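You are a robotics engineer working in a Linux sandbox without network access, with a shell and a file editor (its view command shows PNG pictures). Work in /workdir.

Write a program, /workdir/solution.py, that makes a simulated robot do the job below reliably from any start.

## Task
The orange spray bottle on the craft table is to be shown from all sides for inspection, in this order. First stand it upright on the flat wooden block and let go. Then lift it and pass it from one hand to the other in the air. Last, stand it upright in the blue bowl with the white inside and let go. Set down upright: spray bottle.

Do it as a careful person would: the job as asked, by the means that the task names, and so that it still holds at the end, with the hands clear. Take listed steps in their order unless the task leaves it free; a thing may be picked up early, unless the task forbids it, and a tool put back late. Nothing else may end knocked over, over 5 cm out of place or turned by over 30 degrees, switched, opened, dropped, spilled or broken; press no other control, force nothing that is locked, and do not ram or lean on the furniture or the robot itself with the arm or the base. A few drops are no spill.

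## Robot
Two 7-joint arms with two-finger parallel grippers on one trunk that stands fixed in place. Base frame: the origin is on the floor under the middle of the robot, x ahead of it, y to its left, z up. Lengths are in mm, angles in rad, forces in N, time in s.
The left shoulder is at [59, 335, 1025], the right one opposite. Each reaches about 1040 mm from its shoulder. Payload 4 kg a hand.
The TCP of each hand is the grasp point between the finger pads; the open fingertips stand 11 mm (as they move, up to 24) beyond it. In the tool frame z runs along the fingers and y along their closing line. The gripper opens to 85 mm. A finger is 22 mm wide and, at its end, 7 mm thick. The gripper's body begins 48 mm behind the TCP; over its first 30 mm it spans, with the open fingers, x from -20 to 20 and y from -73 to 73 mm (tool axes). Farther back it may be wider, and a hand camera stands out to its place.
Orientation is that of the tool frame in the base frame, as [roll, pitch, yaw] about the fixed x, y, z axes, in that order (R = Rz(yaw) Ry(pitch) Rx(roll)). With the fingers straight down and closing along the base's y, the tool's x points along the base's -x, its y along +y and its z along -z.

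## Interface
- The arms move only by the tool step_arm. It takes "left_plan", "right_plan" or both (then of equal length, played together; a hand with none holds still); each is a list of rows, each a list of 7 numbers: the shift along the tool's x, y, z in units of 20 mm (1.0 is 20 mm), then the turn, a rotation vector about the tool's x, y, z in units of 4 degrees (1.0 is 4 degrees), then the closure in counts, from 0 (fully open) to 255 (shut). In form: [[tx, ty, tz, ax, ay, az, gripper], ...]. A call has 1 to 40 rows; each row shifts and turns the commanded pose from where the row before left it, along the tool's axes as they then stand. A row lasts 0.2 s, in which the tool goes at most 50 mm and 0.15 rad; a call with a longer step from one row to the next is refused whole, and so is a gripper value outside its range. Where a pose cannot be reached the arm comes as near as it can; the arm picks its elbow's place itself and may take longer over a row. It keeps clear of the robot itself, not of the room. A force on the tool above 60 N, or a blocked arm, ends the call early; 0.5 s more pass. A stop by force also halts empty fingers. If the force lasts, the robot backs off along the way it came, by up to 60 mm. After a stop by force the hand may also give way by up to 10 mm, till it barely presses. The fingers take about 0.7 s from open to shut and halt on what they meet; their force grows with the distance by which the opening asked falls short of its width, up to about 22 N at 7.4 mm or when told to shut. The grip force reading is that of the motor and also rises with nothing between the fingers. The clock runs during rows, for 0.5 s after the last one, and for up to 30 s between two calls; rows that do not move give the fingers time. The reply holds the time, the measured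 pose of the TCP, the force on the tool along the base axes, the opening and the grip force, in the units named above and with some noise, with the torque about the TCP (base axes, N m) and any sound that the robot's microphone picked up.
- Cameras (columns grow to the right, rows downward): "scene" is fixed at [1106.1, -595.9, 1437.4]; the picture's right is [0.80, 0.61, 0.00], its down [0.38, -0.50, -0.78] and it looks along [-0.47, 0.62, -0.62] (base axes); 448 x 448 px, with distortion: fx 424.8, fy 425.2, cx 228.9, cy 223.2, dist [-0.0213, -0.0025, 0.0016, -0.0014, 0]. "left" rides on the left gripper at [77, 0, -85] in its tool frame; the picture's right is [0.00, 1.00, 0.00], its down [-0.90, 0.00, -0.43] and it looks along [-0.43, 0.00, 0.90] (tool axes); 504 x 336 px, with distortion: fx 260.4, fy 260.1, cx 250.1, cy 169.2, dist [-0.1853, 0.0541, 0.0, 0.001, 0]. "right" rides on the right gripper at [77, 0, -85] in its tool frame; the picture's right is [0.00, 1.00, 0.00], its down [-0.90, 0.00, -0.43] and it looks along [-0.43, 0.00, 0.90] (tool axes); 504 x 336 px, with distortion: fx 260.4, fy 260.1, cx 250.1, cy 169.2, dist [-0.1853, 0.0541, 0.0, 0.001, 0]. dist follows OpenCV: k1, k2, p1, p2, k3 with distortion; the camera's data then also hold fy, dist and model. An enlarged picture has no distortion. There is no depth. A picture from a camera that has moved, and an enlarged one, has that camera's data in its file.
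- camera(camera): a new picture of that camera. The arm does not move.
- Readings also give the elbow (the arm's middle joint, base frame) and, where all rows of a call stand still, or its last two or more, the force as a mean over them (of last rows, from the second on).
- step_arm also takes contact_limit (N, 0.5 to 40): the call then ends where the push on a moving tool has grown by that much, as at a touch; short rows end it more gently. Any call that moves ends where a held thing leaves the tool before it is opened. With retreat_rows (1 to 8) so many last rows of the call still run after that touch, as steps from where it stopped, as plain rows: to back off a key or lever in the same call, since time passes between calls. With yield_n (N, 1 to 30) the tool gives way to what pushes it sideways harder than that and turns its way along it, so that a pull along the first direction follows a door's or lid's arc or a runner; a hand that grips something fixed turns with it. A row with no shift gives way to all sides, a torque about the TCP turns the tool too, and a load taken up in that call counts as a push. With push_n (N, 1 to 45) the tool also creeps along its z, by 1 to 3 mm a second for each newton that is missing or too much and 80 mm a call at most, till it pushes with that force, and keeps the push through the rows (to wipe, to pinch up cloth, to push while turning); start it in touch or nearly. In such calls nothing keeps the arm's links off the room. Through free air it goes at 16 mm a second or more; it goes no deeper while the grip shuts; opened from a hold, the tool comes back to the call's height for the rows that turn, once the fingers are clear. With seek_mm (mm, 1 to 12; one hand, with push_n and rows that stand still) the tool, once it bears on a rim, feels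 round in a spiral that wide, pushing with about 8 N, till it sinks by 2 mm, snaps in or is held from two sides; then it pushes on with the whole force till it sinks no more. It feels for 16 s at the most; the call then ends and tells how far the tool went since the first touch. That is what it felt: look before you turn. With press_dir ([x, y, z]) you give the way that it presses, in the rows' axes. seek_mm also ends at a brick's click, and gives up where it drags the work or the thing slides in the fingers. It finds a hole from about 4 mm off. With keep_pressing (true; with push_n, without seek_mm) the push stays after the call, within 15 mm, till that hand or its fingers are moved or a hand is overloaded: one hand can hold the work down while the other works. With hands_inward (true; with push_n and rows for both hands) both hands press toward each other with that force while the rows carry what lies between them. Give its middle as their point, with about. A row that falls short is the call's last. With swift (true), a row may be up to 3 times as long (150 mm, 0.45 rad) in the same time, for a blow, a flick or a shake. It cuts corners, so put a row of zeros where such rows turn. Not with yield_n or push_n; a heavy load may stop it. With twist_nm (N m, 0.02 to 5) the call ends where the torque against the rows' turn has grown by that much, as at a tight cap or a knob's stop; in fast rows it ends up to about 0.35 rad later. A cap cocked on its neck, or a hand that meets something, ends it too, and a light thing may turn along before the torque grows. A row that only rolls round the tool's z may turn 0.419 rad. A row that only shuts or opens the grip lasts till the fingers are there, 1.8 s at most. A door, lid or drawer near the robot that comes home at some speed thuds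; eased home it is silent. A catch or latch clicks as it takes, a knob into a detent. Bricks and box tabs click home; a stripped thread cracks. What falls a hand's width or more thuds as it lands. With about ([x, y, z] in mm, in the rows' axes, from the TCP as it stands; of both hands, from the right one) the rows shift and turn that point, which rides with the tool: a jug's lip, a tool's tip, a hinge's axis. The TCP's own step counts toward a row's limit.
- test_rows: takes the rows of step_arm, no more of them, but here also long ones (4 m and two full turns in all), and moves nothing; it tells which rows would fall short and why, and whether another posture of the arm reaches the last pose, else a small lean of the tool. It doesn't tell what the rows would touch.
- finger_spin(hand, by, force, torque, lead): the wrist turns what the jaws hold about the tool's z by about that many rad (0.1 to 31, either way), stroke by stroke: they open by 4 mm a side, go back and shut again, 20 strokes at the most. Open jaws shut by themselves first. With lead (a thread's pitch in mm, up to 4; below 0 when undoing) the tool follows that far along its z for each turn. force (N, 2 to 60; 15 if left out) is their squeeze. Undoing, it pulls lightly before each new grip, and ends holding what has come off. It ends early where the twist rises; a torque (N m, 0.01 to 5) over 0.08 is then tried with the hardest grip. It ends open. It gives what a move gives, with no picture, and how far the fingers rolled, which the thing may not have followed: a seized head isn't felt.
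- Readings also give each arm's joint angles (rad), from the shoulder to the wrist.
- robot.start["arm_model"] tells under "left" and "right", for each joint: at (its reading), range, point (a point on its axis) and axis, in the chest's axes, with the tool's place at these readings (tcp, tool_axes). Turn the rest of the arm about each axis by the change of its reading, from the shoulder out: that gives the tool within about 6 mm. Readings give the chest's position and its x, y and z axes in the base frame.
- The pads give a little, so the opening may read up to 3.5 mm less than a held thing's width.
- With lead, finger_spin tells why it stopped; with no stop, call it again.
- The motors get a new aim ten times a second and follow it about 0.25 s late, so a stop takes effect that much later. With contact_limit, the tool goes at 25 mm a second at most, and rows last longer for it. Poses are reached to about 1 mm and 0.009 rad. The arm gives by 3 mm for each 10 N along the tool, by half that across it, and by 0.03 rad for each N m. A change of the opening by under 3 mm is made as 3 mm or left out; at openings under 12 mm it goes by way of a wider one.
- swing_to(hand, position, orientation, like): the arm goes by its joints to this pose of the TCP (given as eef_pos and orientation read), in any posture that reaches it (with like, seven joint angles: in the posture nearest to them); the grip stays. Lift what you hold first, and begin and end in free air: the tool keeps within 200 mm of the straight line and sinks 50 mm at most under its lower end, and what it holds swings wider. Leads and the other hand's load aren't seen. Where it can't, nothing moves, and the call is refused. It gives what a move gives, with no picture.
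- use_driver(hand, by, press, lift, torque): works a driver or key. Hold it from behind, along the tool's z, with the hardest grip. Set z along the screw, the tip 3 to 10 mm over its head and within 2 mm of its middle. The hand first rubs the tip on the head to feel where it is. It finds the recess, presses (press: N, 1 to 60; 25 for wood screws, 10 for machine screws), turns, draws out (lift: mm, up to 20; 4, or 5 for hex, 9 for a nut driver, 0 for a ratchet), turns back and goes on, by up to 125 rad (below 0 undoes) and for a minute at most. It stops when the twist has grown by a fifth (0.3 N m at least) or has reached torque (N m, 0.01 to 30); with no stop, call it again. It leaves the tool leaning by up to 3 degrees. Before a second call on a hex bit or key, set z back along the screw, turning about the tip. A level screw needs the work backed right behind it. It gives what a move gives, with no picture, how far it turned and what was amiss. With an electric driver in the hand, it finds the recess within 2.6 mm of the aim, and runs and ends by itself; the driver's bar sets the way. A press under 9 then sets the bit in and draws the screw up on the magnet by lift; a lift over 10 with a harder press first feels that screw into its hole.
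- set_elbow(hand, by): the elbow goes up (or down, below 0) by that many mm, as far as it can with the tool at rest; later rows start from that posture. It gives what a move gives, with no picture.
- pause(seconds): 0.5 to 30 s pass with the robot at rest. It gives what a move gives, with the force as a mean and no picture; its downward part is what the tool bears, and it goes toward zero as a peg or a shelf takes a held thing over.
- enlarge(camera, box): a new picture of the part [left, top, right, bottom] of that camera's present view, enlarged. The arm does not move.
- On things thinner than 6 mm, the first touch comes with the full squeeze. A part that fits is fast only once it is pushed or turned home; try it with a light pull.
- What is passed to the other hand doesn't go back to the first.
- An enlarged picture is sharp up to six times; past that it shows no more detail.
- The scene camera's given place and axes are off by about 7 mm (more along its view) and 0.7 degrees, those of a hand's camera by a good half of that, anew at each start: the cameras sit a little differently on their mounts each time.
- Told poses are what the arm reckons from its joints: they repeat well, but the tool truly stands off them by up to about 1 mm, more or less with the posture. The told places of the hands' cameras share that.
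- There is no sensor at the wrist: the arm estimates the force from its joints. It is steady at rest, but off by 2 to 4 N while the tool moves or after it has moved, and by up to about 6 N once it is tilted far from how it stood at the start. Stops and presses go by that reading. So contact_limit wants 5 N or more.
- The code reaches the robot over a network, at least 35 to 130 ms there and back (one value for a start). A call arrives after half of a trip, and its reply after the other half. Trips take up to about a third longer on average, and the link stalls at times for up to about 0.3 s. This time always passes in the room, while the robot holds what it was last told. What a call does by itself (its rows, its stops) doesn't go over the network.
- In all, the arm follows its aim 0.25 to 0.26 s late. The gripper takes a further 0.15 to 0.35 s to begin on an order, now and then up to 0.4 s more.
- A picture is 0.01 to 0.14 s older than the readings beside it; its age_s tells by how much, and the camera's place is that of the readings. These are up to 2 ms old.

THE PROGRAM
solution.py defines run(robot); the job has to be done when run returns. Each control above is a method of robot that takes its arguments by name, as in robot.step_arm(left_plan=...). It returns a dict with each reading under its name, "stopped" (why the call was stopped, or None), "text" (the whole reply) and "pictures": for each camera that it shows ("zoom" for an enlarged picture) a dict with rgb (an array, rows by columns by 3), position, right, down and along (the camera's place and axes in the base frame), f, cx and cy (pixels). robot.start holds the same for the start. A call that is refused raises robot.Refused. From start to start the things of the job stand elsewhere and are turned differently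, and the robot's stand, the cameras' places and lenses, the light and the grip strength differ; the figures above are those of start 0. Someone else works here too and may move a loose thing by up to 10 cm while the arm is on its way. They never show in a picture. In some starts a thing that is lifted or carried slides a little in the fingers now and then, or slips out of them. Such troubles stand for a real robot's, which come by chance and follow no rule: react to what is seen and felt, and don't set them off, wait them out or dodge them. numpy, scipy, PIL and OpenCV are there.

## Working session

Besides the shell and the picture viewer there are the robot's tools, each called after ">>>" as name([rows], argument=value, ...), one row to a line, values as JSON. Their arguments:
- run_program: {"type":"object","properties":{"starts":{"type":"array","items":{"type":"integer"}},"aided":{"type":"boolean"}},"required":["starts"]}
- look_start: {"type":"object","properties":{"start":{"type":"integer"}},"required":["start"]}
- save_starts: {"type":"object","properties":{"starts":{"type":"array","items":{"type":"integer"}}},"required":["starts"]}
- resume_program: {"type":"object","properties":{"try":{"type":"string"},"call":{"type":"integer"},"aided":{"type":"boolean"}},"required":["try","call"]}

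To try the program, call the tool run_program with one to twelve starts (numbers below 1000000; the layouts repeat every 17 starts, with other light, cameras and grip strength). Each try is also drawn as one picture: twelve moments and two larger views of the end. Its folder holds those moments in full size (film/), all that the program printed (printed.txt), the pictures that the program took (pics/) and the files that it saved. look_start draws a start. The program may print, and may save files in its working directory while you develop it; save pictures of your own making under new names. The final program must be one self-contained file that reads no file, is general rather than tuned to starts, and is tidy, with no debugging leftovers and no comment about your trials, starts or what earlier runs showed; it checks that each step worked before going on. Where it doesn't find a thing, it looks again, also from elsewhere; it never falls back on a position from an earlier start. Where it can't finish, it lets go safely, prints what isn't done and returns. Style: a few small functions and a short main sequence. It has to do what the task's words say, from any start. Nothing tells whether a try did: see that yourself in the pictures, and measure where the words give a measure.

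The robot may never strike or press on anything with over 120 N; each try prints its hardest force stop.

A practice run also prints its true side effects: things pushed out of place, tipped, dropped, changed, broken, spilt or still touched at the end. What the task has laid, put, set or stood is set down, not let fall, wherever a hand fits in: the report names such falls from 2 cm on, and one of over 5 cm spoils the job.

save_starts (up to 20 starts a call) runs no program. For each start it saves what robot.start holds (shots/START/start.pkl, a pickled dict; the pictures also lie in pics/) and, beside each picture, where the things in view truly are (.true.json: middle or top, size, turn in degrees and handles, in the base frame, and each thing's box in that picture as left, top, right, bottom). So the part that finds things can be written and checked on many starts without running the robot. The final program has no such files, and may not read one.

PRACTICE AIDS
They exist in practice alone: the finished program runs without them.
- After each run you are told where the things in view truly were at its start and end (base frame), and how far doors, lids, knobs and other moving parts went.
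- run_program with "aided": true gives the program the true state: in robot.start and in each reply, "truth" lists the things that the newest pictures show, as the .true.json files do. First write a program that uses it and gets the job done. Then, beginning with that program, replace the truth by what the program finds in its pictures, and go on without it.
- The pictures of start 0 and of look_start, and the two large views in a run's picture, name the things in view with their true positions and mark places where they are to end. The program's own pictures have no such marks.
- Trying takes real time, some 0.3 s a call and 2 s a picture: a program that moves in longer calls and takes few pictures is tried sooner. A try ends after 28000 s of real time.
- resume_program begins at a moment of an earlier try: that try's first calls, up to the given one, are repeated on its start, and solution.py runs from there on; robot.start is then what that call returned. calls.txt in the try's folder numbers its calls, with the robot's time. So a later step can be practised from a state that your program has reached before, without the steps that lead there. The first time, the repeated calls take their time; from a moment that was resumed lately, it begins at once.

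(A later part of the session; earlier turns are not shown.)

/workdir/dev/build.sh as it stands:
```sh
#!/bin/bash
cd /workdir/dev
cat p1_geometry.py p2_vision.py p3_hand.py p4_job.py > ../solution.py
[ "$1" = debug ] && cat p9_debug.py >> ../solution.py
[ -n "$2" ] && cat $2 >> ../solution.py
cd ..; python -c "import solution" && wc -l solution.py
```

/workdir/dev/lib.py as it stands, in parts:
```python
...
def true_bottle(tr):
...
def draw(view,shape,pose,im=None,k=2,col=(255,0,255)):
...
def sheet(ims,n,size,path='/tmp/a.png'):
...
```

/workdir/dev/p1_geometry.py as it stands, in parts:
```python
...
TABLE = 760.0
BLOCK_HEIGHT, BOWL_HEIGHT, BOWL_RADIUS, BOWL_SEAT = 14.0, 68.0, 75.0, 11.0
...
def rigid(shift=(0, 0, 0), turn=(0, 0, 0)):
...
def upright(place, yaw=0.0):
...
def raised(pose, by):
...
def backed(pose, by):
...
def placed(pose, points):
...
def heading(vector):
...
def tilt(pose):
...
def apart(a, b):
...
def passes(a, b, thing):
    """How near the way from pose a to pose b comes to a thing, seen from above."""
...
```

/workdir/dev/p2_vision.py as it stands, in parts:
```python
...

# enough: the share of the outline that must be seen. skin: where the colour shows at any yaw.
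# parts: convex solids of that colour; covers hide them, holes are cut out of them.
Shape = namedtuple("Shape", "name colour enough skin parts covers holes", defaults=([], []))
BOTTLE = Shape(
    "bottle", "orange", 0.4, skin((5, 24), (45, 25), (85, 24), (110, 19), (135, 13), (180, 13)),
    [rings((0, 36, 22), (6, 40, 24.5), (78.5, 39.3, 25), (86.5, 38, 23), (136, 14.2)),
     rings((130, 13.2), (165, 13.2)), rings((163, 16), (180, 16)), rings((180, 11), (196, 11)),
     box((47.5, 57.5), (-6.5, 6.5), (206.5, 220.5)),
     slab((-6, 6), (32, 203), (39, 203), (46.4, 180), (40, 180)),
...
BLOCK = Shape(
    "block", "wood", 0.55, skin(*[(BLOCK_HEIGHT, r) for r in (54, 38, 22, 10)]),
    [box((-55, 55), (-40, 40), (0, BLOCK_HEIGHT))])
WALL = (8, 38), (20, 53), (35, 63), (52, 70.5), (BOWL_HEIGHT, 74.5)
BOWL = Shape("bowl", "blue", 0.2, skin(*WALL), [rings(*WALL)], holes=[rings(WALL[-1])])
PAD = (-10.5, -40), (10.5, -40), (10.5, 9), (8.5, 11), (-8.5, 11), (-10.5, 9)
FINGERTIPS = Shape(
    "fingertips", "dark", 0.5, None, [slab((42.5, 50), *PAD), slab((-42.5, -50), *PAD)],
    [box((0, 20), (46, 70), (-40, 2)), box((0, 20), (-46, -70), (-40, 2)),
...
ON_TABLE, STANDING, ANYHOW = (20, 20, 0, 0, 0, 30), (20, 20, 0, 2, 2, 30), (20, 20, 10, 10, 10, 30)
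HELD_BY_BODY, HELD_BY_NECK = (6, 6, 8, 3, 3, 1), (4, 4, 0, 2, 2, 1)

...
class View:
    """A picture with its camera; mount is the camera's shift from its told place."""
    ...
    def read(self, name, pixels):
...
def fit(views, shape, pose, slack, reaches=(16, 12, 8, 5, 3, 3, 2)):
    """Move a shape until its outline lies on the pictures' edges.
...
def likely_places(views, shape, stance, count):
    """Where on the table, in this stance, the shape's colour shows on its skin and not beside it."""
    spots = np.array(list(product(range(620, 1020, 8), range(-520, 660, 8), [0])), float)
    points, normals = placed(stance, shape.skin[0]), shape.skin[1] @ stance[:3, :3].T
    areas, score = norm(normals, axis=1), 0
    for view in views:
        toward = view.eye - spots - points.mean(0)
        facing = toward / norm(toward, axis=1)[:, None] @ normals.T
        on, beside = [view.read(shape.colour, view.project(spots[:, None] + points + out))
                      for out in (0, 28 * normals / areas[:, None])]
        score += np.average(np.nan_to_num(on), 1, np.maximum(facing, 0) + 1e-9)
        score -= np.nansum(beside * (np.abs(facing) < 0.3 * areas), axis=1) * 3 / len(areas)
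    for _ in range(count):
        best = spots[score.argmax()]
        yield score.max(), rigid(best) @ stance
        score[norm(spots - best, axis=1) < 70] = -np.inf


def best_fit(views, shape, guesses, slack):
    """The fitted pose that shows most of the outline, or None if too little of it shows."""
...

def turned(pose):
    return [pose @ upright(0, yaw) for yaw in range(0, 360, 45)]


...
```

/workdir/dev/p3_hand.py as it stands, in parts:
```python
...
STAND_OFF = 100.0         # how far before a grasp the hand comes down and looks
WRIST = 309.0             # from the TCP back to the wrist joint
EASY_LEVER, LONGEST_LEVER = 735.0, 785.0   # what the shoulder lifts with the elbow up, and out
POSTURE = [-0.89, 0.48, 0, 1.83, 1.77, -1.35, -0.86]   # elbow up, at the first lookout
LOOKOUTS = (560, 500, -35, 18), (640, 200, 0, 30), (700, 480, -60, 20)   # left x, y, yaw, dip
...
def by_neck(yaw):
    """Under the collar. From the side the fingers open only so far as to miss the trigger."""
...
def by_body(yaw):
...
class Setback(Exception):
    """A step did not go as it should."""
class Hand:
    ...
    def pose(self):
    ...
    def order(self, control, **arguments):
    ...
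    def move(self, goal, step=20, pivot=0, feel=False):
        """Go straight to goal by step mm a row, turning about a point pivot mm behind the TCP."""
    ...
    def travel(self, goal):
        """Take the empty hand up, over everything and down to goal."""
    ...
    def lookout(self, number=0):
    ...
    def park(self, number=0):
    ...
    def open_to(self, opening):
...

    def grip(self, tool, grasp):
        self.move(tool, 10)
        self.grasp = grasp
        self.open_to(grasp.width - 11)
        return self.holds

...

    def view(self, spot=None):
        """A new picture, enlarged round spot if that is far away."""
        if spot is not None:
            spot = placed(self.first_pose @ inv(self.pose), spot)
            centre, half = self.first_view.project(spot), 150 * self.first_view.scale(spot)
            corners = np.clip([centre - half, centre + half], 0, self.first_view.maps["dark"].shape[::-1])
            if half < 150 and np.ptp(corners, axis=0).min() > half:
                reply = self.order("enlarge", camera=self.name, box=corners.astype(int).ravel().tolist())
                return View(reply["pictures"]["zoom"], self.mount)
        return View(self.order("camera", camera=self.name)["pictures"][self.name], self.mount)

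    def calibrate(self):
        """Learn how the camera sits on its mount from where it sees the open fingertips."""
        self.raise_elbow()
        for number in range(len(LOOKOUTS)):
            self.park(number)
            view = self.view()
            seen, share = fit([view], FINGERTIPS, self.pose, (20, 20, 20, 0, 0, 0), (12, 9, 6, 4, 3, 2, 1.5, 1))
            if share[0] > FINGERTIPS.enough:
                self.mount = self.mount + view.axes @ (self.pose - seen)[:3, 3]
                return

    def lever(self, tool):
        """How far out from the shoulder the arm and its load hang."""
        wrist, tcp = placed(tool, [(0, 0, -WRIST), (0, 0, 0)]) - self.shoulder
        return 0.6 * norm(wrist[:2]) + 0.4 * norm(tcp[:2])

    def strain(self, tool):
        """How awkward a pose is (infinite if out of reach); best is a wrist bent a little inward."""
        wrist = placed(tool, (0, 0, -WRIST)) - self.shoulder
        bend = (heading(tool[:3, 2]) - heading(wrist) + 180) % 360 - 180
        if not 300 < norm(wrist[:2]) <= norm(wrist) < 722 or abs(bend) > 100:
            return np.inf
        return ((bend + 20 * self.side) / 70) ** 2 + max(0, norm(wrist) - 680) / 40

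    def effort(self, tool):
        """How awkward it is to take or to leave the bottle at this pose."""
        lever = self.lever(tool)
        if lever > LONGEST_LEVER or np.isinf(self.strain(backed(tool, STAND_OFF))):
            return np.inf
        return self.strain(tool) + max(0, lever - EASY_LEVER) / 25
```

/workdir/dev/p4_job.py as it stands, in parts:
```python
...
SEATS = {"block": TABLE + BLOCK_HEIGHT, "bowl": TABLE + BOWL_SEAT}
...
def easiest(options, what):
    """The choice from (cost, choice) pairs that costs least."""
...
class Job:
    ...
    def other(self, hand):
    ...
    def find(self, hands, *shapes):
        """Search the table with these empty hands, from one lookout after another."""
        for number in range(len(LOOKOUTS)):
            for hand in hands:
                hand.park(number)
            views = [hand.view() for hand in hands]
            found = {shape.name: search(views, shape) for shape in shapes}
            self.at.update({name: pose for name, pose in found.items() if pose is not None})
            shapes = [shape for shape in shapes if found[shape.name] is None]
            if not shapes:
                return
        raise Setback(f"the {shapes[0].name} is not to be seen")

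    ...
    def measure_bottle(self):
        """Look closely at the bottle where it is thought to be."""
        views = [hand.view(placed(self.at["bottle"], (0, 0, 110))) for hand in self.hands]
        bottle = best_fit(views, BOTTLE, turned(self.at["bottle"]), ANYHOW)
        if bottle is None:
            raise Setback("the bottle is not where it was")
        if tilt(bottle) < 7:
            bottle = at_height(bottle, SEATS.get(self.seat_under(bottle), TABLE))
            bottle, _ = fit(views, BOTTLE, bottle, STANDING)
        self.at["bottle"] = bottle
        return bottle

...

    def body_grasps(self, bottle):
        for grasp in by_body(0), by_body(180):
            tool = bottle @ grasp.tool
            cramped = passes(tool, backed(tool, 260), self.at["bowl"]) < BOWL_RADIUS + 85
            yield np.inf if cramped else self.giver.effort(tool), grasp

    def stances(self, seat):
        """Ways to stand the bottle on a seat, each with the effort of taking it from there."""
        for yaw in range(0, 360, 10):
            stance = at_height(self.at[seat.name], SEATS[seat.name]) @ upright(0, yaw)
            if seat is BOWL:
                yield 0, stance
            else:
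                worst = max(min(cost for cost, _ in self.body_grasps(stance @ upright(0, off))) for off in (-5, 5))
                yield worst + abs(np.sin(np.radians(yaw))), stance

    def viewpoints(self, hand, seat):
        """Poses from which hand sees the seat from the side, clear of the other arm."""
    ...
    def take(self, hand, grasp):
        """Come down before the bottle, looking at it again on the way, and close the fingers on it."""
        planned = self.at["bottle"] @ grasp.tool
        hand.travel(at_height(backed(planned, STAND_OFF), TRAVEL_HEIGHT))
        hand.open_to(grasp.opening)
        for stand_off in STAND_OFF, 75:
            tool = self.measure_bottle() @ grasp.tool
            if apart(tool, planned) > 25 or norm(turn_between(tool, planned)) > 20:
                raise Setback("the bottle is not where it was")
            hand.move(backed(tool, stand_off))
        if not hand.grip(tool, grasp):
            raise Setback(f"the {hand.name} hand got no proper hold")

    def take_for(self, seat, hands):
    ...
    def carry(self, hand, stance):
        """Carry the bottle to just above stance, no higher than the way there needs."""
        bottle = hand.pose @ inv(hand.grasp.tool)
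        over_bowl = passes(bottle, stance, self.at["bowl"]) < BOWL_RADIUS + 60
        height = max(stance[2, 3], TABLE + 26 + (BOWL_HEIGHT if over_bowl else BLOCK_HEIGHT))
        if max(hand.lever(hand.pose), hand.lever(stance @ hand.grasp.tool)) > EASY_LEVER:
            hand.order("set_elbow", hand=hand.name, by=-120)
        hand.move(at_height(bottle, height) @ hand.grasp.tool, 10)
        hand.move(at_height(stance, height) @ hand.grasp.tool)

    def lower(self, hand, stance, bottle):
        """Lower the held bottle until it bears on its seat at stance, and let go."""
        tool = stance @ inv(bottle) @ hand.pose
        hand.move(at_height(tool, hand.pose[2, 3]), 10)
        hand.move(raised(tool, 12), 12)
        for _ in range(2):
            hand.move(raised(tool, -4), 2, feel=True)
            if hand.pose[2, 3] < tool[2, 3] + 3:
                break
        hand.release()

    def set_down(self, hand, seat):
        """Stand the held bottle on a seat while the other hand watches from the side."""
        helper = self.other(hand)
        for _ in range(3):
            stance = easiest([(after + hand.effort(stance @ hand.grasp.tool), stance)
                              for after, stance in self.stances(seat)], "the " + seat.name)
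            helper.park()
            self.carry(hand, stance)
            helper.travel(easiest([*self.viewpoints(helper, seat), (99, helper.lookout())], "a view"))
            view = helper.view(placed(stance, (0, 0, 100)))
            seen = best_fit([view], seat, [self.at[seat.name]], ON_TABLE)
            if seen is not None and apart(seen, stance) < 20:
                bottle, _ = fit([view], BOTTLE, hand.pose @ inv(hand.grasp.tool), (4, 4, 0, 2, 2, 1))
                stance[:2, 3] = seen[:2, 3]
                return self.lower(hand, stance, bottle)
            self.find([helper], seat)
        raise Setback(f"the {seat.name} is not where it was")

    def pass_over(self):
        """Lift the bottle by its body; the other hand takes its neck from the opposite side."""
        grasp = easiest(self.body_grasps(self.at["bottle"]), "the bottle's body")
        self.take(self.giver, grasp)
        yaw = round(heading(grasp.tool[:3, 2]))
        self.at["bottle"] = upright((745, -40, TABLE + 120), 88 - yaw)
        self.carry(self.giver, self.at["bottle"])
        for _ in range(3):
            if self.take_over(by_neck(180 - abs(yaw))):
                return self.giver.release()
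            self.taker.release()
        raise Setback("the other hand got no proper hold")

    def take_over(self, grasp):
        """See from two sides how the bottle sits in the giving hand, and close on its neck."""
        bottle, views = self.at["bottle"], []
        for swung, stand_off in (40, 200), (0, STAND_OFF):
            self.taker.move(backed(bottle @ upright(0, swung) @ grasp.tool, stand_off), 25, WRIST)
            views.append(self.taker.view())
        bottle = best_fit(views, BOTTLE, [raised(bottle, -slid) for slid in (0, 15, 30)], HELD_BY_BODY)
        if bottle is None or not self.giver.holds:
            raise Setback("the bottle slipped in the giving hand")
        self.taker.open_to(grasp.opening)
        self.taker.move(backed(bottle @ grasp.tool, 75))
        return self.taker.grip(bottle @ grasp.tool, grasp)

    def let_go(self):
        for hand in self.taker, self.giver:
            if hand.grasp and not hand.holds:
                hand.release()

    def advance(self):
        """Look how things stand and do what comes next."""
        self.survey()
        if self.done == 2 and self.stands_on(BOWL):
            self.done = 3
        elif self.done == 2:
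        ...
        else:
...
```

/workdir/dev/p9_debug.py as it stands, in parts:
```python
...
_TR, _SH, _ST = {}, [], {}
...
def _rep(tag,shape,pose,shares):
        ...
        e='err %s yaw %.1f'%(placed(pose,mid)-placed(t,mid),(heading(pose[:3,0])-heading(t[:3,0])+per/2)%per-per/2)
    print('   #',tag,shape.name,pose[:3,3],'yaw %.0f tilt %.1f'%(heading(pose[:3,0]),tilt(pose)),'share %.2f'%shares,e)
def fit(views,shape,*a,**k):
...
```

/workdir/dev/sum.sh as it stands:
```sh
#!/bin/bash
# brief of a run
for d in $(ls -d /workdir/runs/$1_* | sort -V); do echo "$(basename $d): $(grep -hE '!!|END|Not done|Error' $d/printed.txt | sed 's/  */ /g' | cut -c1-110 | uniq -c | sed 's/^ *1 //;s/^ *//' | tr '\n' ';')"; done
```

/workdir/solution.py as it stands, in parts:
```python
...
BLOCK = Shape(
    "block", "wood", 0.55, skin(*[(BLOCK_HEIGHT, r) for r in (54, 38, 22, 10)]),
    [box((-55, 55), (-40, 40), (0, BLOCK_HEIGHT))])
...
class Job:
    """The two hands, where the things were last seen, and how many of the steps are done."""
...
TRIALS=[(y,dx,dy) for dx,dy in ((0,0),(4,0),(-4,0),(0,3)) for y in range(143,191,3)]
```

```bash
cd /workdir; python - <<'E'
s=open('dev/p2_vision.py').read()
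s=s.replace('''# enough: the share of the outline that must be seen. skin: where the colour shows at any yaw.
# parts: convex solids of that colour; covers hide them, holes are cut out of them.
Shape = namedtuple("Shape", "name colour enough skin parts covers holes", defaults=([], []))''','''# enough: the share of the outline that must be seen. period: the turn after which it looks the same.
# skin: where the colour shows at any turn. parts: convex solids of that colour, which covers hide
# and out of which holes are cut.
Shape = namedtuple("Shape", "name colour enough period skin parts covers holes", defaults=([], []))''')
s=s.replace('"orange", 0.4,','"orange", 0.55, 360,').replace('"wood", 0.55,','"wood", 0.5, 180,').replace('"blue", 0.2,','"blue", 0.2, 1,').replace('"dark", 0.5,','"dark", 0.5, 180,')
s=s.replace("yield score.max(), rigid(best) @ stance","yield rigid(best) @ stance")
a=s.index('def turned(')
s=s[:a]+'''def turned(shape, *poses):
    return [pose @ upright(0, yaw) for pose in poses for yaw in range(0, shape.period, 45)]


def search(views, shape, last_seen):
    """Look for a standing thing all over the table, and where it was last seen."""
    places = [*likely_places(views, shape, upright((0, 0, TABLE)), 2)]
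    if last_seen is not None:
        places.append(last_seen)
    return best_fit(views, shape, turned(shape, *places), ON_TABLE)
'''
open('dev/p2_vision.py','w').write(s)

s=open('dev/p3_hand.py').read()
s=s.replace('''WRIST = 309.0             # from the TCP back to the wrist joint
EASY_LEVER, LONGEST_LEVER = 735.0, 785.0   # what the shoulder lifts with the elbow up, and out
''','''UPPER_ARM, FOREARM, WRIST = 420.0, 314.0, 309.0   # WRIST: from the wrist joint to the TCP
LONGEST_LEVER = 732.0     # the farthest out that the shoulder lifts the arm with the bottle
''').replace("share[0] >","share >")
a=s.index('    def lever('); b=s.index('    def strain(')
s=s[:a]+'''    def too_heavy(self, tool, elbow_out=False):
        """Whether the bottle is too much for the shoulder here; an elbow turned out can relieve it."""
        wrist, load = (placed(tool, [(0, 0, -WRIST), (0, 0, -0.6 * WRIST)]) - self.shoulder)[:, :2]
        if not elbow_out:
            return norm(load) > LONGEST_LEVER
        swing = np.arccos((UPPER_ARM ** 2 - FOREARM ** 2 + wrist @ wrist) / (2 * UPPER_ARM * norm(wrist)))
        swing += self.side * np.radians(heading(wrist) - heading(load))
        return norm(load) * np.cos(swing) > LONGEST_LEVER

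'''+s[b:]
a=s.index('        lever = self.lever(tool)')
s=s[:a]+'''        strain = self.strain(tool)
        if np.isinf(strain + self.strain(backed(tool, STAND_OFF))) or self.too_heavy(tool, True):
            return np.inf
        return strain + self.too_heavy(tool)
'''
a=s.index('    def grip('); b=s.index('    def view(')
s=s[:a]+'''    def close(self, grasp):
        self.grasp = grasp
        self.open_to(grasp.width + 12)
        self.open_to(grasp.width - 11)
        if not self.holds:
            raise Setback(f"the {self.name} hand got no proper hold")

    def lower(self, stance):
        """Lower the held bottle until it bears on what is under it at stance."""
        tool = stance @ self.grasp.tool
        self.move(raised(tool, 10), 8)
        for _ in range(2):
            self.move(raised(tool, -4), 2, feel=True)
            if self.pose[2, 3] < tool[2, 3] + 3:
                break

    def release(self):
        grasp, self.grasp = self.grasp, None
        self.open_to(grasp.opening)
        self.move(backed(self.pose, STAND_OFF), 10)

'''+s[b:]
open('dev/p3_hand.py','w').write(s)

s=open('dev/p4_job.py').read()
s=s.replace("search(views, shape) for","search(views, shape, self.at.get(shape.name)) for").replace('turned(self.at["bottle"])','turned(BOTTLE, self.at["bottle"])')
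s=s.replace('''        if not hand.grip(tool, grasp):
            raise Setback(f"the {hand.name} hand got no proper hold")
''','''        hand.move(tool, 10)
        hand.close(grasp)
''')
s=s.replace('''        if max(hand.lever(hand.pose), hand.lever(stance @ hand.grasp.tool)) > EASY_LEVER:
            hand.order("set_elbow", hand=hand.name, by=-120)
''','''        if hand.too_heavy(hand.pose) or hand.too_heavy(stance @ hand.grasp.tool):
            drop = hand.readings[hand.name + "_elbow"][2] - 1000
            hand.order("set_elbow", hand=hand.name, by=-float(np.clip(drop, 20, 160)))
''')
a=s.index('    def lower('); b=s.index('    def pass_over(')
s=s[:a]+'''    def bring_over(self, hand, seat):
        """Hold the bottle over a seat, with the other hand watching from the side."""
        helper = self.other(hand)
        for _ in range(3):
            stance = easiest([(after + hand.effort(stance @ hand.grasp.tool), stance)
                              for after, stance in self.stances(seat)], "the " + seat.name)
            helper.park()
            self.carry(hand, stance)
            helper.travel(easiest([*self.viewpoints(helper, seat), (99, helper.lookout())], "a view"))
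            if self.line_up(hand, seat, stance):
                return stance
            self.find([helper], seat)
        raise Setback(f"the {seat.name} is not where it was")

    def line_up(self, hand, seat, stance):
        """Measure the seat and the held bottle in one picture; tells if the seat is still there."""
        views = [self.other(hand).view(placed(stance, (0, 0, 100)))]
        seen = best_fit(views, seat, [self.at[seat.name]], ON_TABLE)
        if seen is None or apart(seen, stance) > 20:
            return False
        self.at[seat.name], stance[:2, 3] = seen, seen[:2, 3]
        bottle, _ = fit(views, BOTTLE, hand.pose @ inv(hand.grasp.tool), HELD_BY_NECK)
        hand.grasp = hand.grasp._replace(tool=inv(bottle) @ hand.pose)
        return True

    def stands_free(self, hand):
        """Ease the grip little by little, and see that the bottle does not come to lean on a finger."""
        for opening in 31, 35, 40, 46, 53, 62:
            hand.open_to(min(opening, hand.grasp.opening))
        left_at = hand.pose @ inv(hand.grasp.tool)
        views = [each.view(placed(left_at, (0, 0, 110))) for each in self.hands]
        bottle = best_fit(views, BOTTLE, [left_at @ rigid(turn=(lean, 0, 0)) for lean in (0, -6, 6)], ROCKING)
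        return bottle is not None and tilt(bottle) < 4.5

    def set_down(self, hand, seat):
        """Stand the held bottle on a seat. In the bowl it may rock; then it is tried a little turned."""
        stance = self.bring_over(hand, seat)
        for turn in 0, 7, -7, 12, -12, 3, -3, 9, -9, 0:
            if not hand.holds:
                hand.close(hand.grasp)
                hand.move(raised(hand.pose, 18), 8)
            hand.move(raised(stance @ upright(0, turn), 18) @ hand.grasp.tool, 10)
            if not self.line_up(hand, seat, stance):
                raise Setback(f"the {seat.name} is not where it was")
            hand.lower(stance @ upright(0, turn))
            if self.stands_free(hand):
                break
        self.at["bottle"] = stance
        hand.release()

'''+s[b:]
s=s.replace('''        for _ in range(3):
            if self.take_over(by_neck(180 - abs(yaw))):
                return self.giver.release()
            self.taker.release()
        raise Setback("the other hand got no proper hold")
''','''        self.take_over(by_neck(180 - abs(yaw)))
        self.giver.open_to(grasp.width + 7)
        self.giver.release()
''')
s=s.replace('''        return self.taker.grip(bottle @ grasp.tool, grasp)
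''','''        self.taker.move(bottle @ grasp.tool, 10)
        self.taker.close(grasp)
''')
a=s.index('    def let_go('); b=s.index('    def advance(')
s=s[:a]+'''    def free_places(self, hand):
        """Stances on the bare table for the held bottle, the nearer the better."""
        bottle = hand.pose @ inv(hand.grasp.tool)
        for x, y, turn in product(range(730, 921, 20), range(-340, 521, 20), (0, -40, 40)):
            stance = upright((x, y, TABLE), heading(bottle[:3, 0]) + turn)
            if min(apart(stance, self.at[name]) for name in SEATS) > 130:
                yield self.effort(hand, stance @ hand.grasp.tool) + apart(stance, bottle) / 50, stance

    def let_go(self):
        """Free both hands; a bottle that only one of them holds is first stood on the table."""
        for hand in self.taker, self.giver:
            if hand.holds and not self.other(hand).holds:
                self.at["bottle"] = easiest(self.free_places(hand), "a free place")
                self.carry(hand, self.at["bottle"])
                hand.lower(self.at["bottle"])
            if hand.grasp:
                hand.release()

'''+s[b:]
a=s.index('    def body_grasps('); b=s.index('    def stances(')
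s=s[:a]+'''    def effort(self, hand, tool):
        """The hand's effort at this pose; infinite if it is so low that the bowl is in its way."""
        low = tool[2, 3] < TABLE + BOWL_HEIGHT + 65
        if low and passes(tool, backed(tool, 260), self.at["bowl"]) < BOWL_RADIUS + 85:
            return np.inf
        return hand.effort(tool)

    def body_grasps(self, bottle):
        return [(self.effort(self.giver, bottle @ grasp.tool), grasp) for grasp in (by_body(0), by_body(180))]

'''+s[b:]
open('dev/p4_job.py','w').write(s)
s=open('dev/p2_vision.py').read()
s=s.replace("HELD_BY_BODY, HELD_BY_NECK = (6, 6, 8, 3, 3, 1), (4, 4, 0, 2, 2, 1)","HELD_BY_BODY, HELD_BY_NECK, ROCKING = (6, 6, 8, 3, 3, 1), (4, 4, 0, 2, 2, 1), (8, 8, 0, 4, 4, 4)")
open('dev/p2_vision.py','w').write(s)
s=open('dev/p9_debug.py').read()
s=s.replace("    print('   #',tag","    if shape is BOTTLE and t is not None: e+=' truetilt %s'%_TR['small spray bottle']['tilt']\n    print('   #',tag")
open('dev/p9_debug.py','w').write(s)
E
dev/build.sh debug
```

```text
790 solution.py
```

>>> run_program(starts=[2,3,13,14,15,16], aided=true)

```text
start 2: the program ran to its end; ended at 442 s after 212 calls; force stops 0; side effects: spray tipped; spray on the floor; spray was dropped, not set down; picture: runs/015_start2/film.png
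truly, at the start (base frame, mm): small spray bottle middle [749.0, 2.0, 872.0], turned -39.0 degrees; wooden base middle [913.0, 35.0, 767.0], turned -33.0 degrees; cereal bowl middle [771.0, 325.0, 794.0], turned -142.0 degrees
truly, at the end (base frame, mm): small spray bottle middle [889.0, 260.0, 22.0], turned 121.0 degrees; wooden base middle [913.0, 35.0, 767.0], turned -33.0 degrees; cereal bowl middle [750.0, 358.0, 794.0], turned -129.0 degrees; paper offcut middle [976.0, -503.0, 761.0], its own corners [[953.0, -482.0, 762.0], [987.0, -531.0, 761.0], [1007.0, -518.0, 761.0], [973.0, -469.0, 762.0]], 100% lying open
truly, parts that move: small spray bottle trigger turns from 0 (shut) to 20 (open) degrees: -0 at the start, -0 to -0 on the way, -0 at the end; stapler top turns from -9 (shut) to -140 (open) degrees: -8.8 at the start, -8.8 to -8.8 on the way, -8.8 at the end; staple magazine turns from -7 (shut) to 2 (open) degrees: -6.6 at the start, -6.6 to -6.6 on the way, -6.6 at the end; pupil of eye two turns from 0 (shut) to 360 (open) degrees: 0 at the start, 0 to 0 on the way, 0 at the end

start 3: the program ran to its end; ended at 174 s after 101 calls; force stops 0; side effects: none; picture: runs/015_start3/film.png
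truly, at the start (base frame, mm): small spray bottle middle [756.0, -135.0, 872.0], turned -154.0 degrees; wooden base middle [756.0, -275.0, 767.0], turned 43.0 degrees; cereal bowl middle [829.0, 120.0, 794.0], turned -10.0 degrees; small spray bottle trigger middle [783.0, -122.0, 940.0], turned to -0.0 degrees (shut 0.0, open 20.0)
truly, at the end (base frame, mm): small spray bottle middle [824.0, 130.0, 883.0], turned -25.0 degrees; wooden base middle [756.0, -275.0, 767.0], turned 43.0 degrees; cereal bowl middle [829.0, 120.0, 794.0], turned -10.0 degrees; small spray bottle trigger middle [798.0, 147.0, 950.0], turned to -0.0 degrees (shut 0.0, open 20.0)
truly, parts that move: small spray bottle trigger turns from 0 (shut) to 20 (open) degrees: -0 at the start, -0 to -0 on the way, -0 at the end; stapler top turns from -9 (shut) to -140 (open) degrees: -8.8 at the start, -8.8 to -8.8 on the way, -8.8 at the end; staple magazine turns from -7 (shut) to 2 (open) degrees: -6.6 at the start, -6.6 to -6.6 on the way, -6.6 at the end; pupil of eye one turns from 0 (shut) to 360 (open) degrees: -0.2 at the start, -0.2 to -0.2 on the way, -0.2 at the end

start 13: the program ran to its end; ended at 255 s after 164 calls; force stops 0; side effects: none; picture: runs/015_start13/film.png
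truly, at the start (base frame, mm): small spray bottle middle [758.0, -181.0, 872.0], turned -111.0 degrees; wooden base middle [722.0, -318.0, 767.0], turned -88.0 degrees; cereal bowl middle [869.0, 248.0, 794.0], turned -7.0 degrees; small spray bottle trigger middle [769.0, -153.0, 940.0], turned to -0.0 degrees (shut 0.0, open 20.0)
truly, at the end (base frame, mm): small spray bottle middle [857.0, 266.0, 882.0], turned -2.0 degrees; wooden base middle [722.0, -318.0, 767.0], turned -88.0 degrees; cereal bowl middle [869.0, 248.0, 794.0], turned -7.0 degrees; small spray bottle trigger middle [823.0, 278.0, 947.0], turned to -0.0 degrees (shut 0.0, open 20.0)
truly, parts that move: small spray bottle trigger turns from 0 (shut) to 20 (open) degrees: -0 at the start, -0 to -0 on the way, -0 at the end; stapler top turns from -9 (shut) to -140 (open) degrees: -8.8 at the start, -8.8 to -8.8 on the way, -8.8 at the end; staple magazine turns from -7 (shut) to 2 (open) degrees: -6.6 at the start, -6.6 to -6.6 on the way, -6.6 at the end

start 14: the program ran to its end; ended at 114 s after 72 calls; force stops 0; side effects: none; picture: runs/015_start14/film.png
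truly, at the start (base frame, mm): small spray bottle middle [888.0, -94.0, 872.0], turned -31.0 degrees; wooden base middle [723.0, -267.0, 767.0], turned 97.0 degrees; cereal bowl middle [755.0, 72.0, 794.0], turned 38.0 degrees
truly, at the end (base frame, mm): small spray bottle middle [729.0, -263.0, 886.0], turned -122.0 degrees; wooden base middle [723.0, -267.0, 767.0], turned 97.0 degrees; cereal bowl middle [755.0, 72.0, 794.0], turned 38.0 degrees; small spray bottle trigger middle [745.0, -237.0, 954.0], turned to -0.0 degrees (shut 0.0, open 20.0)
truly, parts that move: small spray bottle trigger turns from 0 (shut) to 20 (open) degrees: -0 at the start, -0 to -0 on the way, -0 at the end; stapler top turns from -9 (shut) to -140 (open) degrees: -8.8 at the start, -8.8 to -8.8 on the way, -8.8 at the end; staple magazine turns from -7 (shut) to 2 (open) degrees: -6.6 at the start, -6.6 to -6.6 on the way, -6.6 at the end

start 15: the program ran to its end; ended at 402 s after 182 calls; force stops 0; side effects: spray tipped; spray on the floor; spray was dropped, not set down; picture: runs/015_start15/film.png
truly, at the start (base frame, mm): small spray bottle middle [778.0, 55.0, 872.0], turned -16.0 degrees; wooden base middle [826.0, -262.0, 767.0], turned 88.0 degrees; cereal bowl middle [853.0, 228.0, 794.0], turned -54.0 degrees; small spray bottle trigger middle [748.0, 63.0, 940.0], turned to -0.0 degrees (shut 0.0, open 20.0)
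truly, at the end (base frame, mm): small spray bottle middle [651.0, 89.0, 22.0], turned -125.0 degrees; wooden base middle [826.0, -262.0, 767.0], turned 88.0 degrees; cereal bowl middle [819.0, 222.0, 794.0], turned -69.0 degrees
truly, parts that move: small spray bottle trigger turns from 0 (shut) to 20 (open) degrees: -0 at the start, -0 to -0 on the way, -0 at the end; stapler top turns from -9 (shut) to -140 (open) degrees: -8.8 at the start, -8.8 to -8.8 on the way, -8.8 at the end; staple magazine turns from -7 (shut) to 2 (open) degrees: -6.6 at the start, -6.6 to -6.6 on the way, -6.6 at the end

start 16: the program ran to its end; ended at 271 s after 153 calls; force stops 0; side effects: none; picture: runs/015_start16/film.png
truly, at the start (base frame, mm): small spray bottle middle [855.0, 0.0, 872.0], turned 132.0 degrees; wooden base middle [885.0, -215.0, 767.0], turned -156.0 degrees; cereal bowl middle [822.0, 295.0, 794.0], turned 116.0 degrees
truly, at the end (base frame, mm): small spray bottle middle [816.0, 302.0, 883.0], turned -23.0 degrees; wooden base middle [885.0, -215.0, 767.0], turned -156.0 degrees; cereal bowl middle [822.0, 295.0, 794.0], turned 116.0 degrees; small spray bottle trigger middle [789.0, 318.0, 951.0], turned to -0.0 degrees (shut 0.0, open 20.0)
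truly, parts that move: small spray bottle trigger turns from 0 (shut) to 20 (open) degrees: -0 at the start, -0 to -0 on the way, -0 at the end; stapler top turns from -9 (shut) to -140 (open) degrees: -8.8 at the start, -8.8 to -8.8 on the way, -8.8 at the end; staple magazine turns from -7 (shut) to 2 (open) degrees: -6.6 at the start, -6.6 to -6.6 on the way, -6.6 at the end
```

```bash
cd /workdir; dev/sum.sh 015; grep -hE '# (stands_free|take_over)' runs/015*/printed.txt | sed 's/bottle \[[^]]*\]//;s/  */ /g'
```

```text
015_start2: !!MOVED cereal bowl [771.0, 326.0, 794.0] [750.0, 358.0, 794.0];6  !!SETBACK the bottle is not to be seen;Not done: standing it in the bowl;END done 2 real 477 cpu 35;
015_start3: END done 3 real 193 cpu 10;
015_start13: 6  !!SETBACK the bottle is not where it was;Not done: standing it in the bowl;END done 2 real 305 cpu 26;
015_start14: 7  !!SETBACK the bottle is out of reach;Not done: standing the bottle on the block, passing it to the other hand, standing it in the bowl;END done 0 real 141 cpu 21;
015_start15: !!MOVED cereal bowl [853.0, 228.0, 794.0] [852.0, 226.0, 794.0];!!MOVED cereal bowl [852.0, 226.0, 794.0] [819.0, 222.0, 794.0];6  !!SETBACK the bottle is not to be seen;Not done: standing it in the bowl;END done 2 real 459 cpu 35;
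015_start16: !!SETBACK the bottle is not where it was;END done 3 real 300 cpu 14;
 # stands_free* yaw 52 tilt 0.3 share 0.76 err [-2. 0.2 0.9] yaw -0.0 truetilt 0
 # take_over* yaw 88 tilt 1.1 share 0.92 err [-0.1 -2.8 -3.8] yaw -1.1 truetilt 0
 # stands_free* yaw 163 tilt 4.2 share 0.83 err [2.1 3.2 0.3] yaw -5.4 truetilt 7
 # stands_free* yaw 58 tilt 1.2 share 0.81 err [-0.8 3.3 0.4] yaw 0.0 truetilt 0
 # stands_free* yaw -164 tilt 0.3 share 0.82 err [-0.7 -0.4 0.6] yaw -0.8 truetilt 0
 # take_over* yaw -92 tilt 0.9 share 0.89 err [0.1 0.6 1.1] yaw 0.7 truetilt 1
 # stands_free* yaw -25 tilt 4.4 share 0.72 err [ 1.4 -0.4 -0.7] yaw 3.3 truetilt 4
 # stands_free* yaw 5 tilt 0.3 share 0.81 err [0.4 0.7 0.1] yaw 0.0 truetilt 0
 # take_over* yaw 88 tilt 0.7 share 0.90 err [ 0.1 0.5 -0.5] yaw 1.0 truetilt 0
 # stands_free* yaw 164 tilt 5.5 share 0.83 err [ 0.7 0.7 -0.2] yaw -0.9 truetilt 7
 # stands_free* yaw 172 tilt 5.0 share 0.82 err [ 1.1 1.8 -0.1] yaw -1.0 truetilt 7
 # stands_free* yaw 156 tilt 1.2 share 0.85 err [-0.1 2.5 0.8] yaw -1.1 truetilt 4
 # stands_free* yaw -141 tilt 2.4 share 0.84 err [-1.1 3.4 -0.1] yaw 8.8 truetilt 0
 # take_over* yaw -92 tilt 0.7 share 0.92 err [ 1.9 -2.2 -2.9] yaw -0.2 truetilt 0
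 # stands_free* yaw -17 tilt 5.8 share 0.74 err [ 3.3 0.9 -4.8] yaw -0.3 truetilt 7
 # stands_free* yaw -7 tilt 5.0 share 0.73 err [ 1.8 -0.7 -0.3] yaw -2.0 truetilt 3
 # stands_free* yaw -23 tilt 3.0 share 0.75 err [-0.3 -4.9 0.2] yaw -9.5 truetilt 6
 # stands_free* yaw 23 tilt 0.4 share 0.73 err [ 1.1 -0.3 0.2] yaw -0.6 truetilt 0
 # take_over* yaw 88 tilt 1.0 share 0.91 err [ 1.3 -1.1 -3.6] yaw -2.6 truetilt 0
 # stands_free* yaw 154 tilt 2.2 share 0.80 err [ 2.4 1.8 -4.6] yaw -1.0 truetilt 5
```

```bash
cd /workdir; cat > dev/f.sh <<'E'
#!/bin/bash
sed 's/ el \[[^]]*\]//;s/ q \[[^]]*\]//;s/  */ /g;s/\. / /g;s/\.0\b//g;s/\[ /[/g;s/\.\]/]/g;s/-0\b/0/g' | cut -c1-${1:-170}
E
chmod +x dev/f.sh; for s in 2 15; do grep -A24 -m1 'line_up\* bowl' runs/015_start$s/printed.txt | dev/f.sh 130; echo; done; grep -A12 'stands_free\*' runs/015_start14/printed.txt | grep '#' | dev/f.sh
cat > /tmp/s.py <<'E'
exec(open('/workdir/dev/lib.py').read())
ims=[]
for d in ('runs/015_start2','runs/015_start15','runs/015_start13'):
  for s in [s for s in load(d) if 'stands_free' in s['tag']][-2:]:
        v=View(s['pic'],s['mount']); ims.append(draw(v,BOTTLE,true_bottle(s['truth'])))
sheet(ims[::2]+ims[1::2],3,(420,280))
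E
python /tmp/s.py
```

```text
 # line_up* bowl [770.6 323.5 760 ] yaw 3 tilt 0 share 0.49 err [0.4 -1.5 0 ] yaw -34.6
 # line_up bottle [769.7 324 853.9] yaw -17 tilt 0.4 share 0.81 err [1.6 -1 -2.8] yaw 0 truetilt 0
85 set_down/move l 176.8 [764 326 939] op 27.9 F [-5 4 -1] B [777, 322, 904] 163 1 
 # line_up* bowl [770 322.6 760 ] yaw 4 tilt 0 share 0.48 err [-1 -2.4 0 ] yaw -34.3
 # line_up bottle [772.3 325.5 789.1] yaw -17 tilt 1.2 share 0.82 err [2.6 0.9 -2.6] yaw 0 truetilt 1
87 set_down/lower/move l 177.9 [764 325 931] op 27.9 F [-4 4 1] B [777, 320, 896] 163 1 
88 set_down/lower/move l 180.9 [766 326 919] op 27.9 F [-6 5 3] B [779, 321, 883] 163 0 
89 set_down/stands_free/open_to l 183.1 [765 325 916] op 31.2 F [-5 4 0] B [779, 321, 883] 163 1 
90 set_down/stands_free/open_to l 184.1 [765 325 917] op 35.1 F [-5 4 -1] B [779, 323, 883] 163 2 
91 set_down/stands_free/open_to l 185.4 [765 325 916] op 40.5 F [-4 5 0] B [780, 325, 883] 163 3 
92 set_down/stands_free/open_to l 186.8 [766 325 917] op 46.5 F [-4 4 0] B [781, 327, 883] 163 4 
93 set_down/stands_free/open_to l 188.2 [766 325 917] op 53.7 F [-4 4 0] B [782, 329, 883] 163 5 
94 set_down/stands_free/open_to l 189.5 [766 325 917] op 62.4 F [-4 4 0] B [782, 332, 883] 163 7 
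 # stands_free* bottle [773 324.9 766.5] yaw -17 tilt 5.8 share 0.74 err [3.3 0.9 -4.8] yaw 0.3 truetilt 7
97 set_down/close/open_to l 191.2 [766 325 917] op 40.5 F [-4 4 0] B [781, 325, 883] 164 3 
98 set_down/close/open_to l 192.8 [765 326 917] op 28.5 F [-5 5 1] B [779, 320, 883] 163 1 
99 set_down/move l 193.9 [765 326 934] op 28.5 F [-4 4 -7] B [779, 321, 900] 163 1 
100 set_down/move l 194.9 [764 325 939] op 27.9 F [-4 4 -7] B [778, 322, 903] 175 1 
 # line_up* bowl [770.1 322.6 760 ] yaw 4 tilt 0 share 0.47 err [0.9 -2.4 0 ] yaw -34.4
 # line_up bottle [770.3 321.1 789.2] yaw -10 tilt 0.6 share 0.81 err [1.2 -1.3 -1.5] yaw -4.7 truetilt 1
102 set_down/lower/move l 196 [765 325 931] op 27.9 F [-5 4 -5] B [778, 322, 894] 175 1 
103 set_down/lower/move l 198.4 [765 324 921] op 27.9 F [-3 4 -2] B [779, 322, 884] 175 0 STOP stopped in row 7 (left hand): the f
104 set_down/stands_free/open_to l 199.6 [764 324 921] op 31.2 F [-5 5 0] B [779, 323, 883] 175 1 
105 set_down/stands_free/open_to l 201.1 [764 325 921] op 35.1 F [-5 5 0] B [779, 325, 883] 175 2 
106 set_down/stands_free/open_to l 202.4 [764 325 921] op 39.9 F [-5 5 0] B [779, 327, 883] 175 2 

 # line_up* bowl [854.6 230.4 760 ] yaw -2 tilt 0 share 0.51 err [1.6 2.4 0 ] yaw 52.3
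 # line_up bottle [855.1 227.8 855 ] yaw -23 tilt 0.1 share 0.80 err [0.6 0.8 2.3] yaw 2.9 truetilt 0
82 set_down/move l 158.2 [846 234 939] op 28.2 F [-1 1 -6] B [862, 226, 899] 152 0 
 # line_up* bowl [853.9 229.5 760 ] yaw -2 tilt 0 share 0.51 err [0.9 1.5 0 ] yaw 52.2
 # line_up bottle [854.7 232.4 789.1] yaw -23 tilt 1.3 share 0.83 err [0.5 0.2 2.4] yaw 4.7 truetilt 0
84 set_down/lower/move l 159.3 [846 235 930] op 28.2 F [0 2 -7] B [861, 227, 890] 152 1 
85 set_down/lower/move l 161.3 [846 235 923] op 28.2 F [0 3 -5] B [862, 227, 883] 152 1 STOP stopped in row 7 (left hand): the for
86 set_down/stands_free/open_to l 162.7 [846 235 923] op 31.4 F [0 2 -4] B [861, 225, 883] 152 1 
87 set_down/stands_free/open_to l 164.2 [846 234 923] op 35.2 F [0 2 -3] B [860, 224, 883] 152 0 
88 set_down/stands_free/open_to l 165.6 [846 235 923] op 40 F [0 2 -5] B [860, 223, 883] 152 1 
89 set_down/stands_free/open_to l 166.9 [846 235 923] op 46.1 F [0 2 -6] B [858, 221, 883] 152 2 
90 set_down/stands_free/open_to l 168.7 [847 235 922] op 52.8 F [0 2 -3] B [857, 219, 883] 152 3 
91 set_down/stands_free/open_to l 170.1 [847 235 922] op 61.4 F [1 1 -3] B [855, 217, 884] 152 4 
 # stands_free* bottle [853.7 226.9 771.1] yaw -25 tilt 4.4 share 0.72 err [1.4 0.4 0.7] yaw 3.3 truetilt 4
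94 set_down/release/open_to l 171.8 [846 235 922] op 85.1 F [1 2 -6] B [846, 209, 885] 148 8 
 !!MOVED cereal bowl [853, 228, 794] [852, 226, 794]
95 set_down/release/move l 175.5 [754 273 923] op 85.1 F [0 3 -1] B [784, 229, 875] 89 39 
96 survey/find/park/travel/move r 176.7 [726 6 1090] op 85.1 F [1 -1 -3] B [783, 229, 874] 89 39 
97 survey/find/park/travel/move r 182 [561 -500 1088] op 85.1 F [1 0 -3] B [783, 229, 874] 88 40 
 !!MOVED cereal bowl [852, 226, 794] [819, 222, 794]
98 survey/find/park/travel/move l 183.8 [754 274 1088] op 85.1 F [0 3 -8] B [748, 235, 1016] 88 9 
99 survey/find/park/travel/move l 187.1 [559 500 1088] op 85.1 F [-2 1 -5] B [532, 463, 1011] 49 18 
100 survey/find/park/travel/move l 187.9 [560 500 1090] op 85.1 F [-2 -1 -5] B [536, 461, 1012] 46 16 
 # search NONE bottle [614.8 -8.3 760 ] yaw -114 tilt 0 share 0.21 err [71 -476 -139.7] yaw 21 truetilt 14
 # search* block [830.2 -257.1 760 ] yaw 96 tilt 0 share 0.92 err [4.2 4.9 0 ] yaw 8.1

 # stands_free* bottle [723.3 -265.4 773.9] yaw 58 tilt 1.2 share 0.81 err [0.8 3.3 0.4] yaw 0 truetilt 0
 # search* bottle [725.9 -263.3 760 ] yaw 57 tilt 0 share 0.85 err [2.1 7.7 -13.7] yaw 0.6 truetilt 0
 # search* block [1046.1 220.5 760 ] yaw 76 tilt 0 share 0.91 err [323.1 487.5 0 ] yaw -20.6
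 # search* bowl [749.9 74.5 760 ] yaw 8 tilt 0 share 0.41 err [-5.1 2.5 0 ] yaw -29.5
 # measure_bottle* bottle [723.2 -266.1 769.9] yaw 57 tilt 0.3 share 0.90 err [0.5 4.3 -3.8] yaw 0.8 truetilt 0
 # measure_bottle bottle [724.9 -264.5 760 ] yaw 57 tilt 0.6 share 0.91 err [1.2 5.2 -13.6] yaw -1.2 truetilt 0
```

View /tmp/a.png

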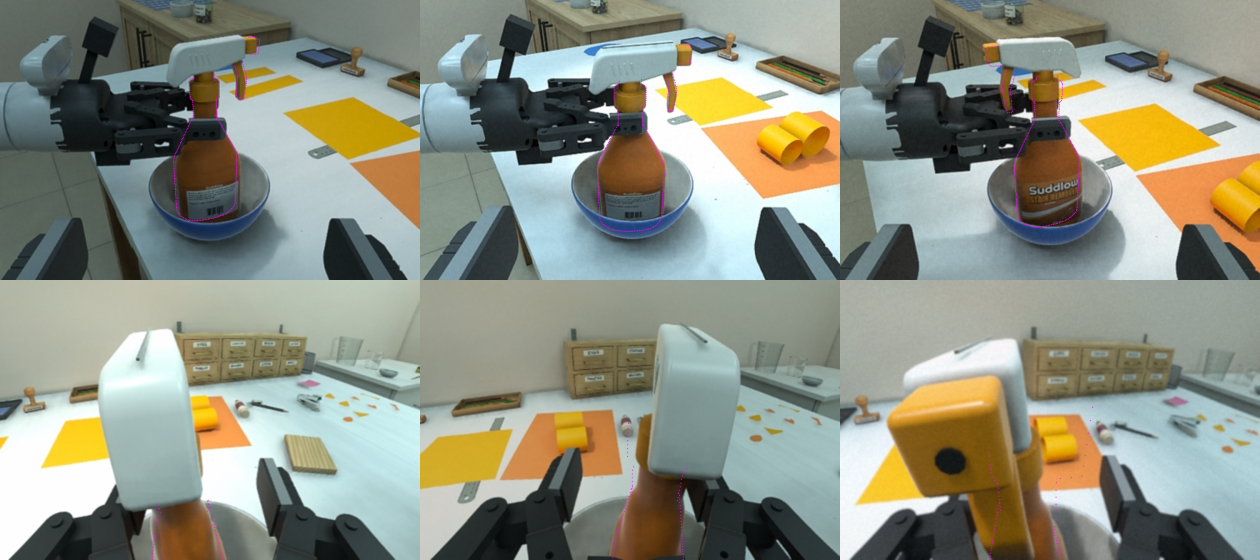

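```bash
cd /workdir; cat > dev/x_bowl.py <<'E'

_sd=Job.set_down
def sd(self,hand,seat):
    if seat is BLOCK: return _sd(self,hand,seat)
    stance=self.bring_over(hand,seat); T=lambda: _TR['small spray bottle']; W=_TR['cereal bowl']
    for turn,pitch,extra in TRIALS:
        rest=upright(0,turn)@rigid((-extra,0,70),(0,pitch,0))@rigid((0,0,-70))
        if not hand.holds:
            hand.open_to(60); hand.close(hand.grasp); hand.grasp=hand.grasp._replace(tool=inv(last)@hand.pose); hand.move(raised(hand.pose,18),8)
        hand.move(raised(stance@rest,18)@hand.grasp.tool,10)
        self.line_up(hand,seat,stance); last=stance@rest
        hand.lower(stance@rest); b=[T()]; z=hand.pose[2,3]
        for w in OPEN: hand.open_to(w); b.append(T())
        [h.view(placed(stance,(0,0,110))) for h in self.hands]
        hand.order('pause',seconds=1,) if 0 else None
        yaw=heading(last[:3,0]); loc=lambda b: np.round(placed(inv(upright((*W['centre'][:2],771+112.3),yaw)@rigid((9.5,0,0))),b['centre']))
        print('TRIAL',turn,pitch,extra,'z%.0f'%z,loc(b[0]),[x['tilt'] for x in b],loc(b[-1]),'dyaw %.0f'%((b[-1]['yaw']-yaw)%360-180))
    hand.release(); hand.park(); self.other(hand).park(); raise SystemExit
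Job.set_down=sd
_r2=run
def run(robot):
    try: _r2(robot)
    except SystemExit: pass
E
dev/build.sh debug x_bowl.py; echo "OPEN=(32,40,60,85); TRIALS=[(t,p,e) for p,e in ((4,0),(3,0),(4,2)) for t in (-9,-6,-3,0,3,6,9)]" >> solution.py
```

```text
813 solution.py
```

>>> run_program(starts=[15,16], aided=true)

```text
start 15: the program ran to its end; ended at 385 s after 272 calls; force stops 0; side effects: none; picture: runs/016_start15/film.png
truly, at the start (base frame, mm): small spray bottle middle [778.0, 55.0, 872.0], turned -16.0 degrees; wooden base middle [826.0, -262.0, 767.0], turned 88.0 degrees; cereal bowl middle [853.0, 228.0, 794.0], turned -54.0 degrees; small spray bottle trigger middle [748.0, 63.0, 940.0], turned to -0.0 degrees (shut 0.0, open 20.0)
truly, at the end (base frame, mm): small spray bottle middle [867.0, 228.0, 882.0], turned 163.0 degrees; wooden base middle [826.0, -262.0, 767.0], turned 88.0 degrees; cereal bowl middle [853.0, 228.0, 794.0], turned -54.0 degrees
truly, parts that move: small spray bottle trigger turns from 0 (shut) to 20 (open) degrees: -0 at the start, -0 to -0 on the way, -0 at the end; stapler top turns from -9 (shut) to -140 (open) degrees: -8.8 at the start, -8.8 to -8.8 on the way, -8.8 at the end; staple magazine turns from -7 (shut) to 2 (open) degrees: -6.6 at the start, -6.6 to -6.6 on the way, -6.6 at the end

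start 16: the program ran to its end; ended at 559 s after 384 calls; force stops 0; side effects: none; picture: runs/016_start16/film.png
truly, at the start (base frame, mm): small spray bottle middle [855.0, 0.0, 872.0], turned 132.0 degrees; wooden base middle [885.0, -215.0, 767.0], turned -156.0 degrees; cereal bowl middle [822.0, 295.0, 794.0], turned 116.0 degrees
truly, at the end (base frame, mm): small spray bottle middle [814.0, 304.0, 882.0], turned -15.0 degrees; wooden base middle [885.0, -215.0, 767.0], turned -156.0 degrees; cereal bowl middle [824.0, 292.0, 794.0], turned 117.0 degrees; small spray bottle trigger middle [783.0, 320.0, 947.0], turned to -0.0 degrees (shut 0.0, open 20.0)
truly, parts that move: small spray bottle trigger turns from 0 (shut) to 20 (open) degrees: -0 at the start, -0 to 1.7 on the way, -0 at the end; stapler top turns from -9 (shut) to -140 (open) degrees: -8.8 at the start, -8.8 to -8.8 on the way, -8.8 at the end; staple magazine turns from -7 (shut) to 2 (open) degrees: -6.6 at the start, -6.6 to -6.6 on the way, -6.6 at the end
```

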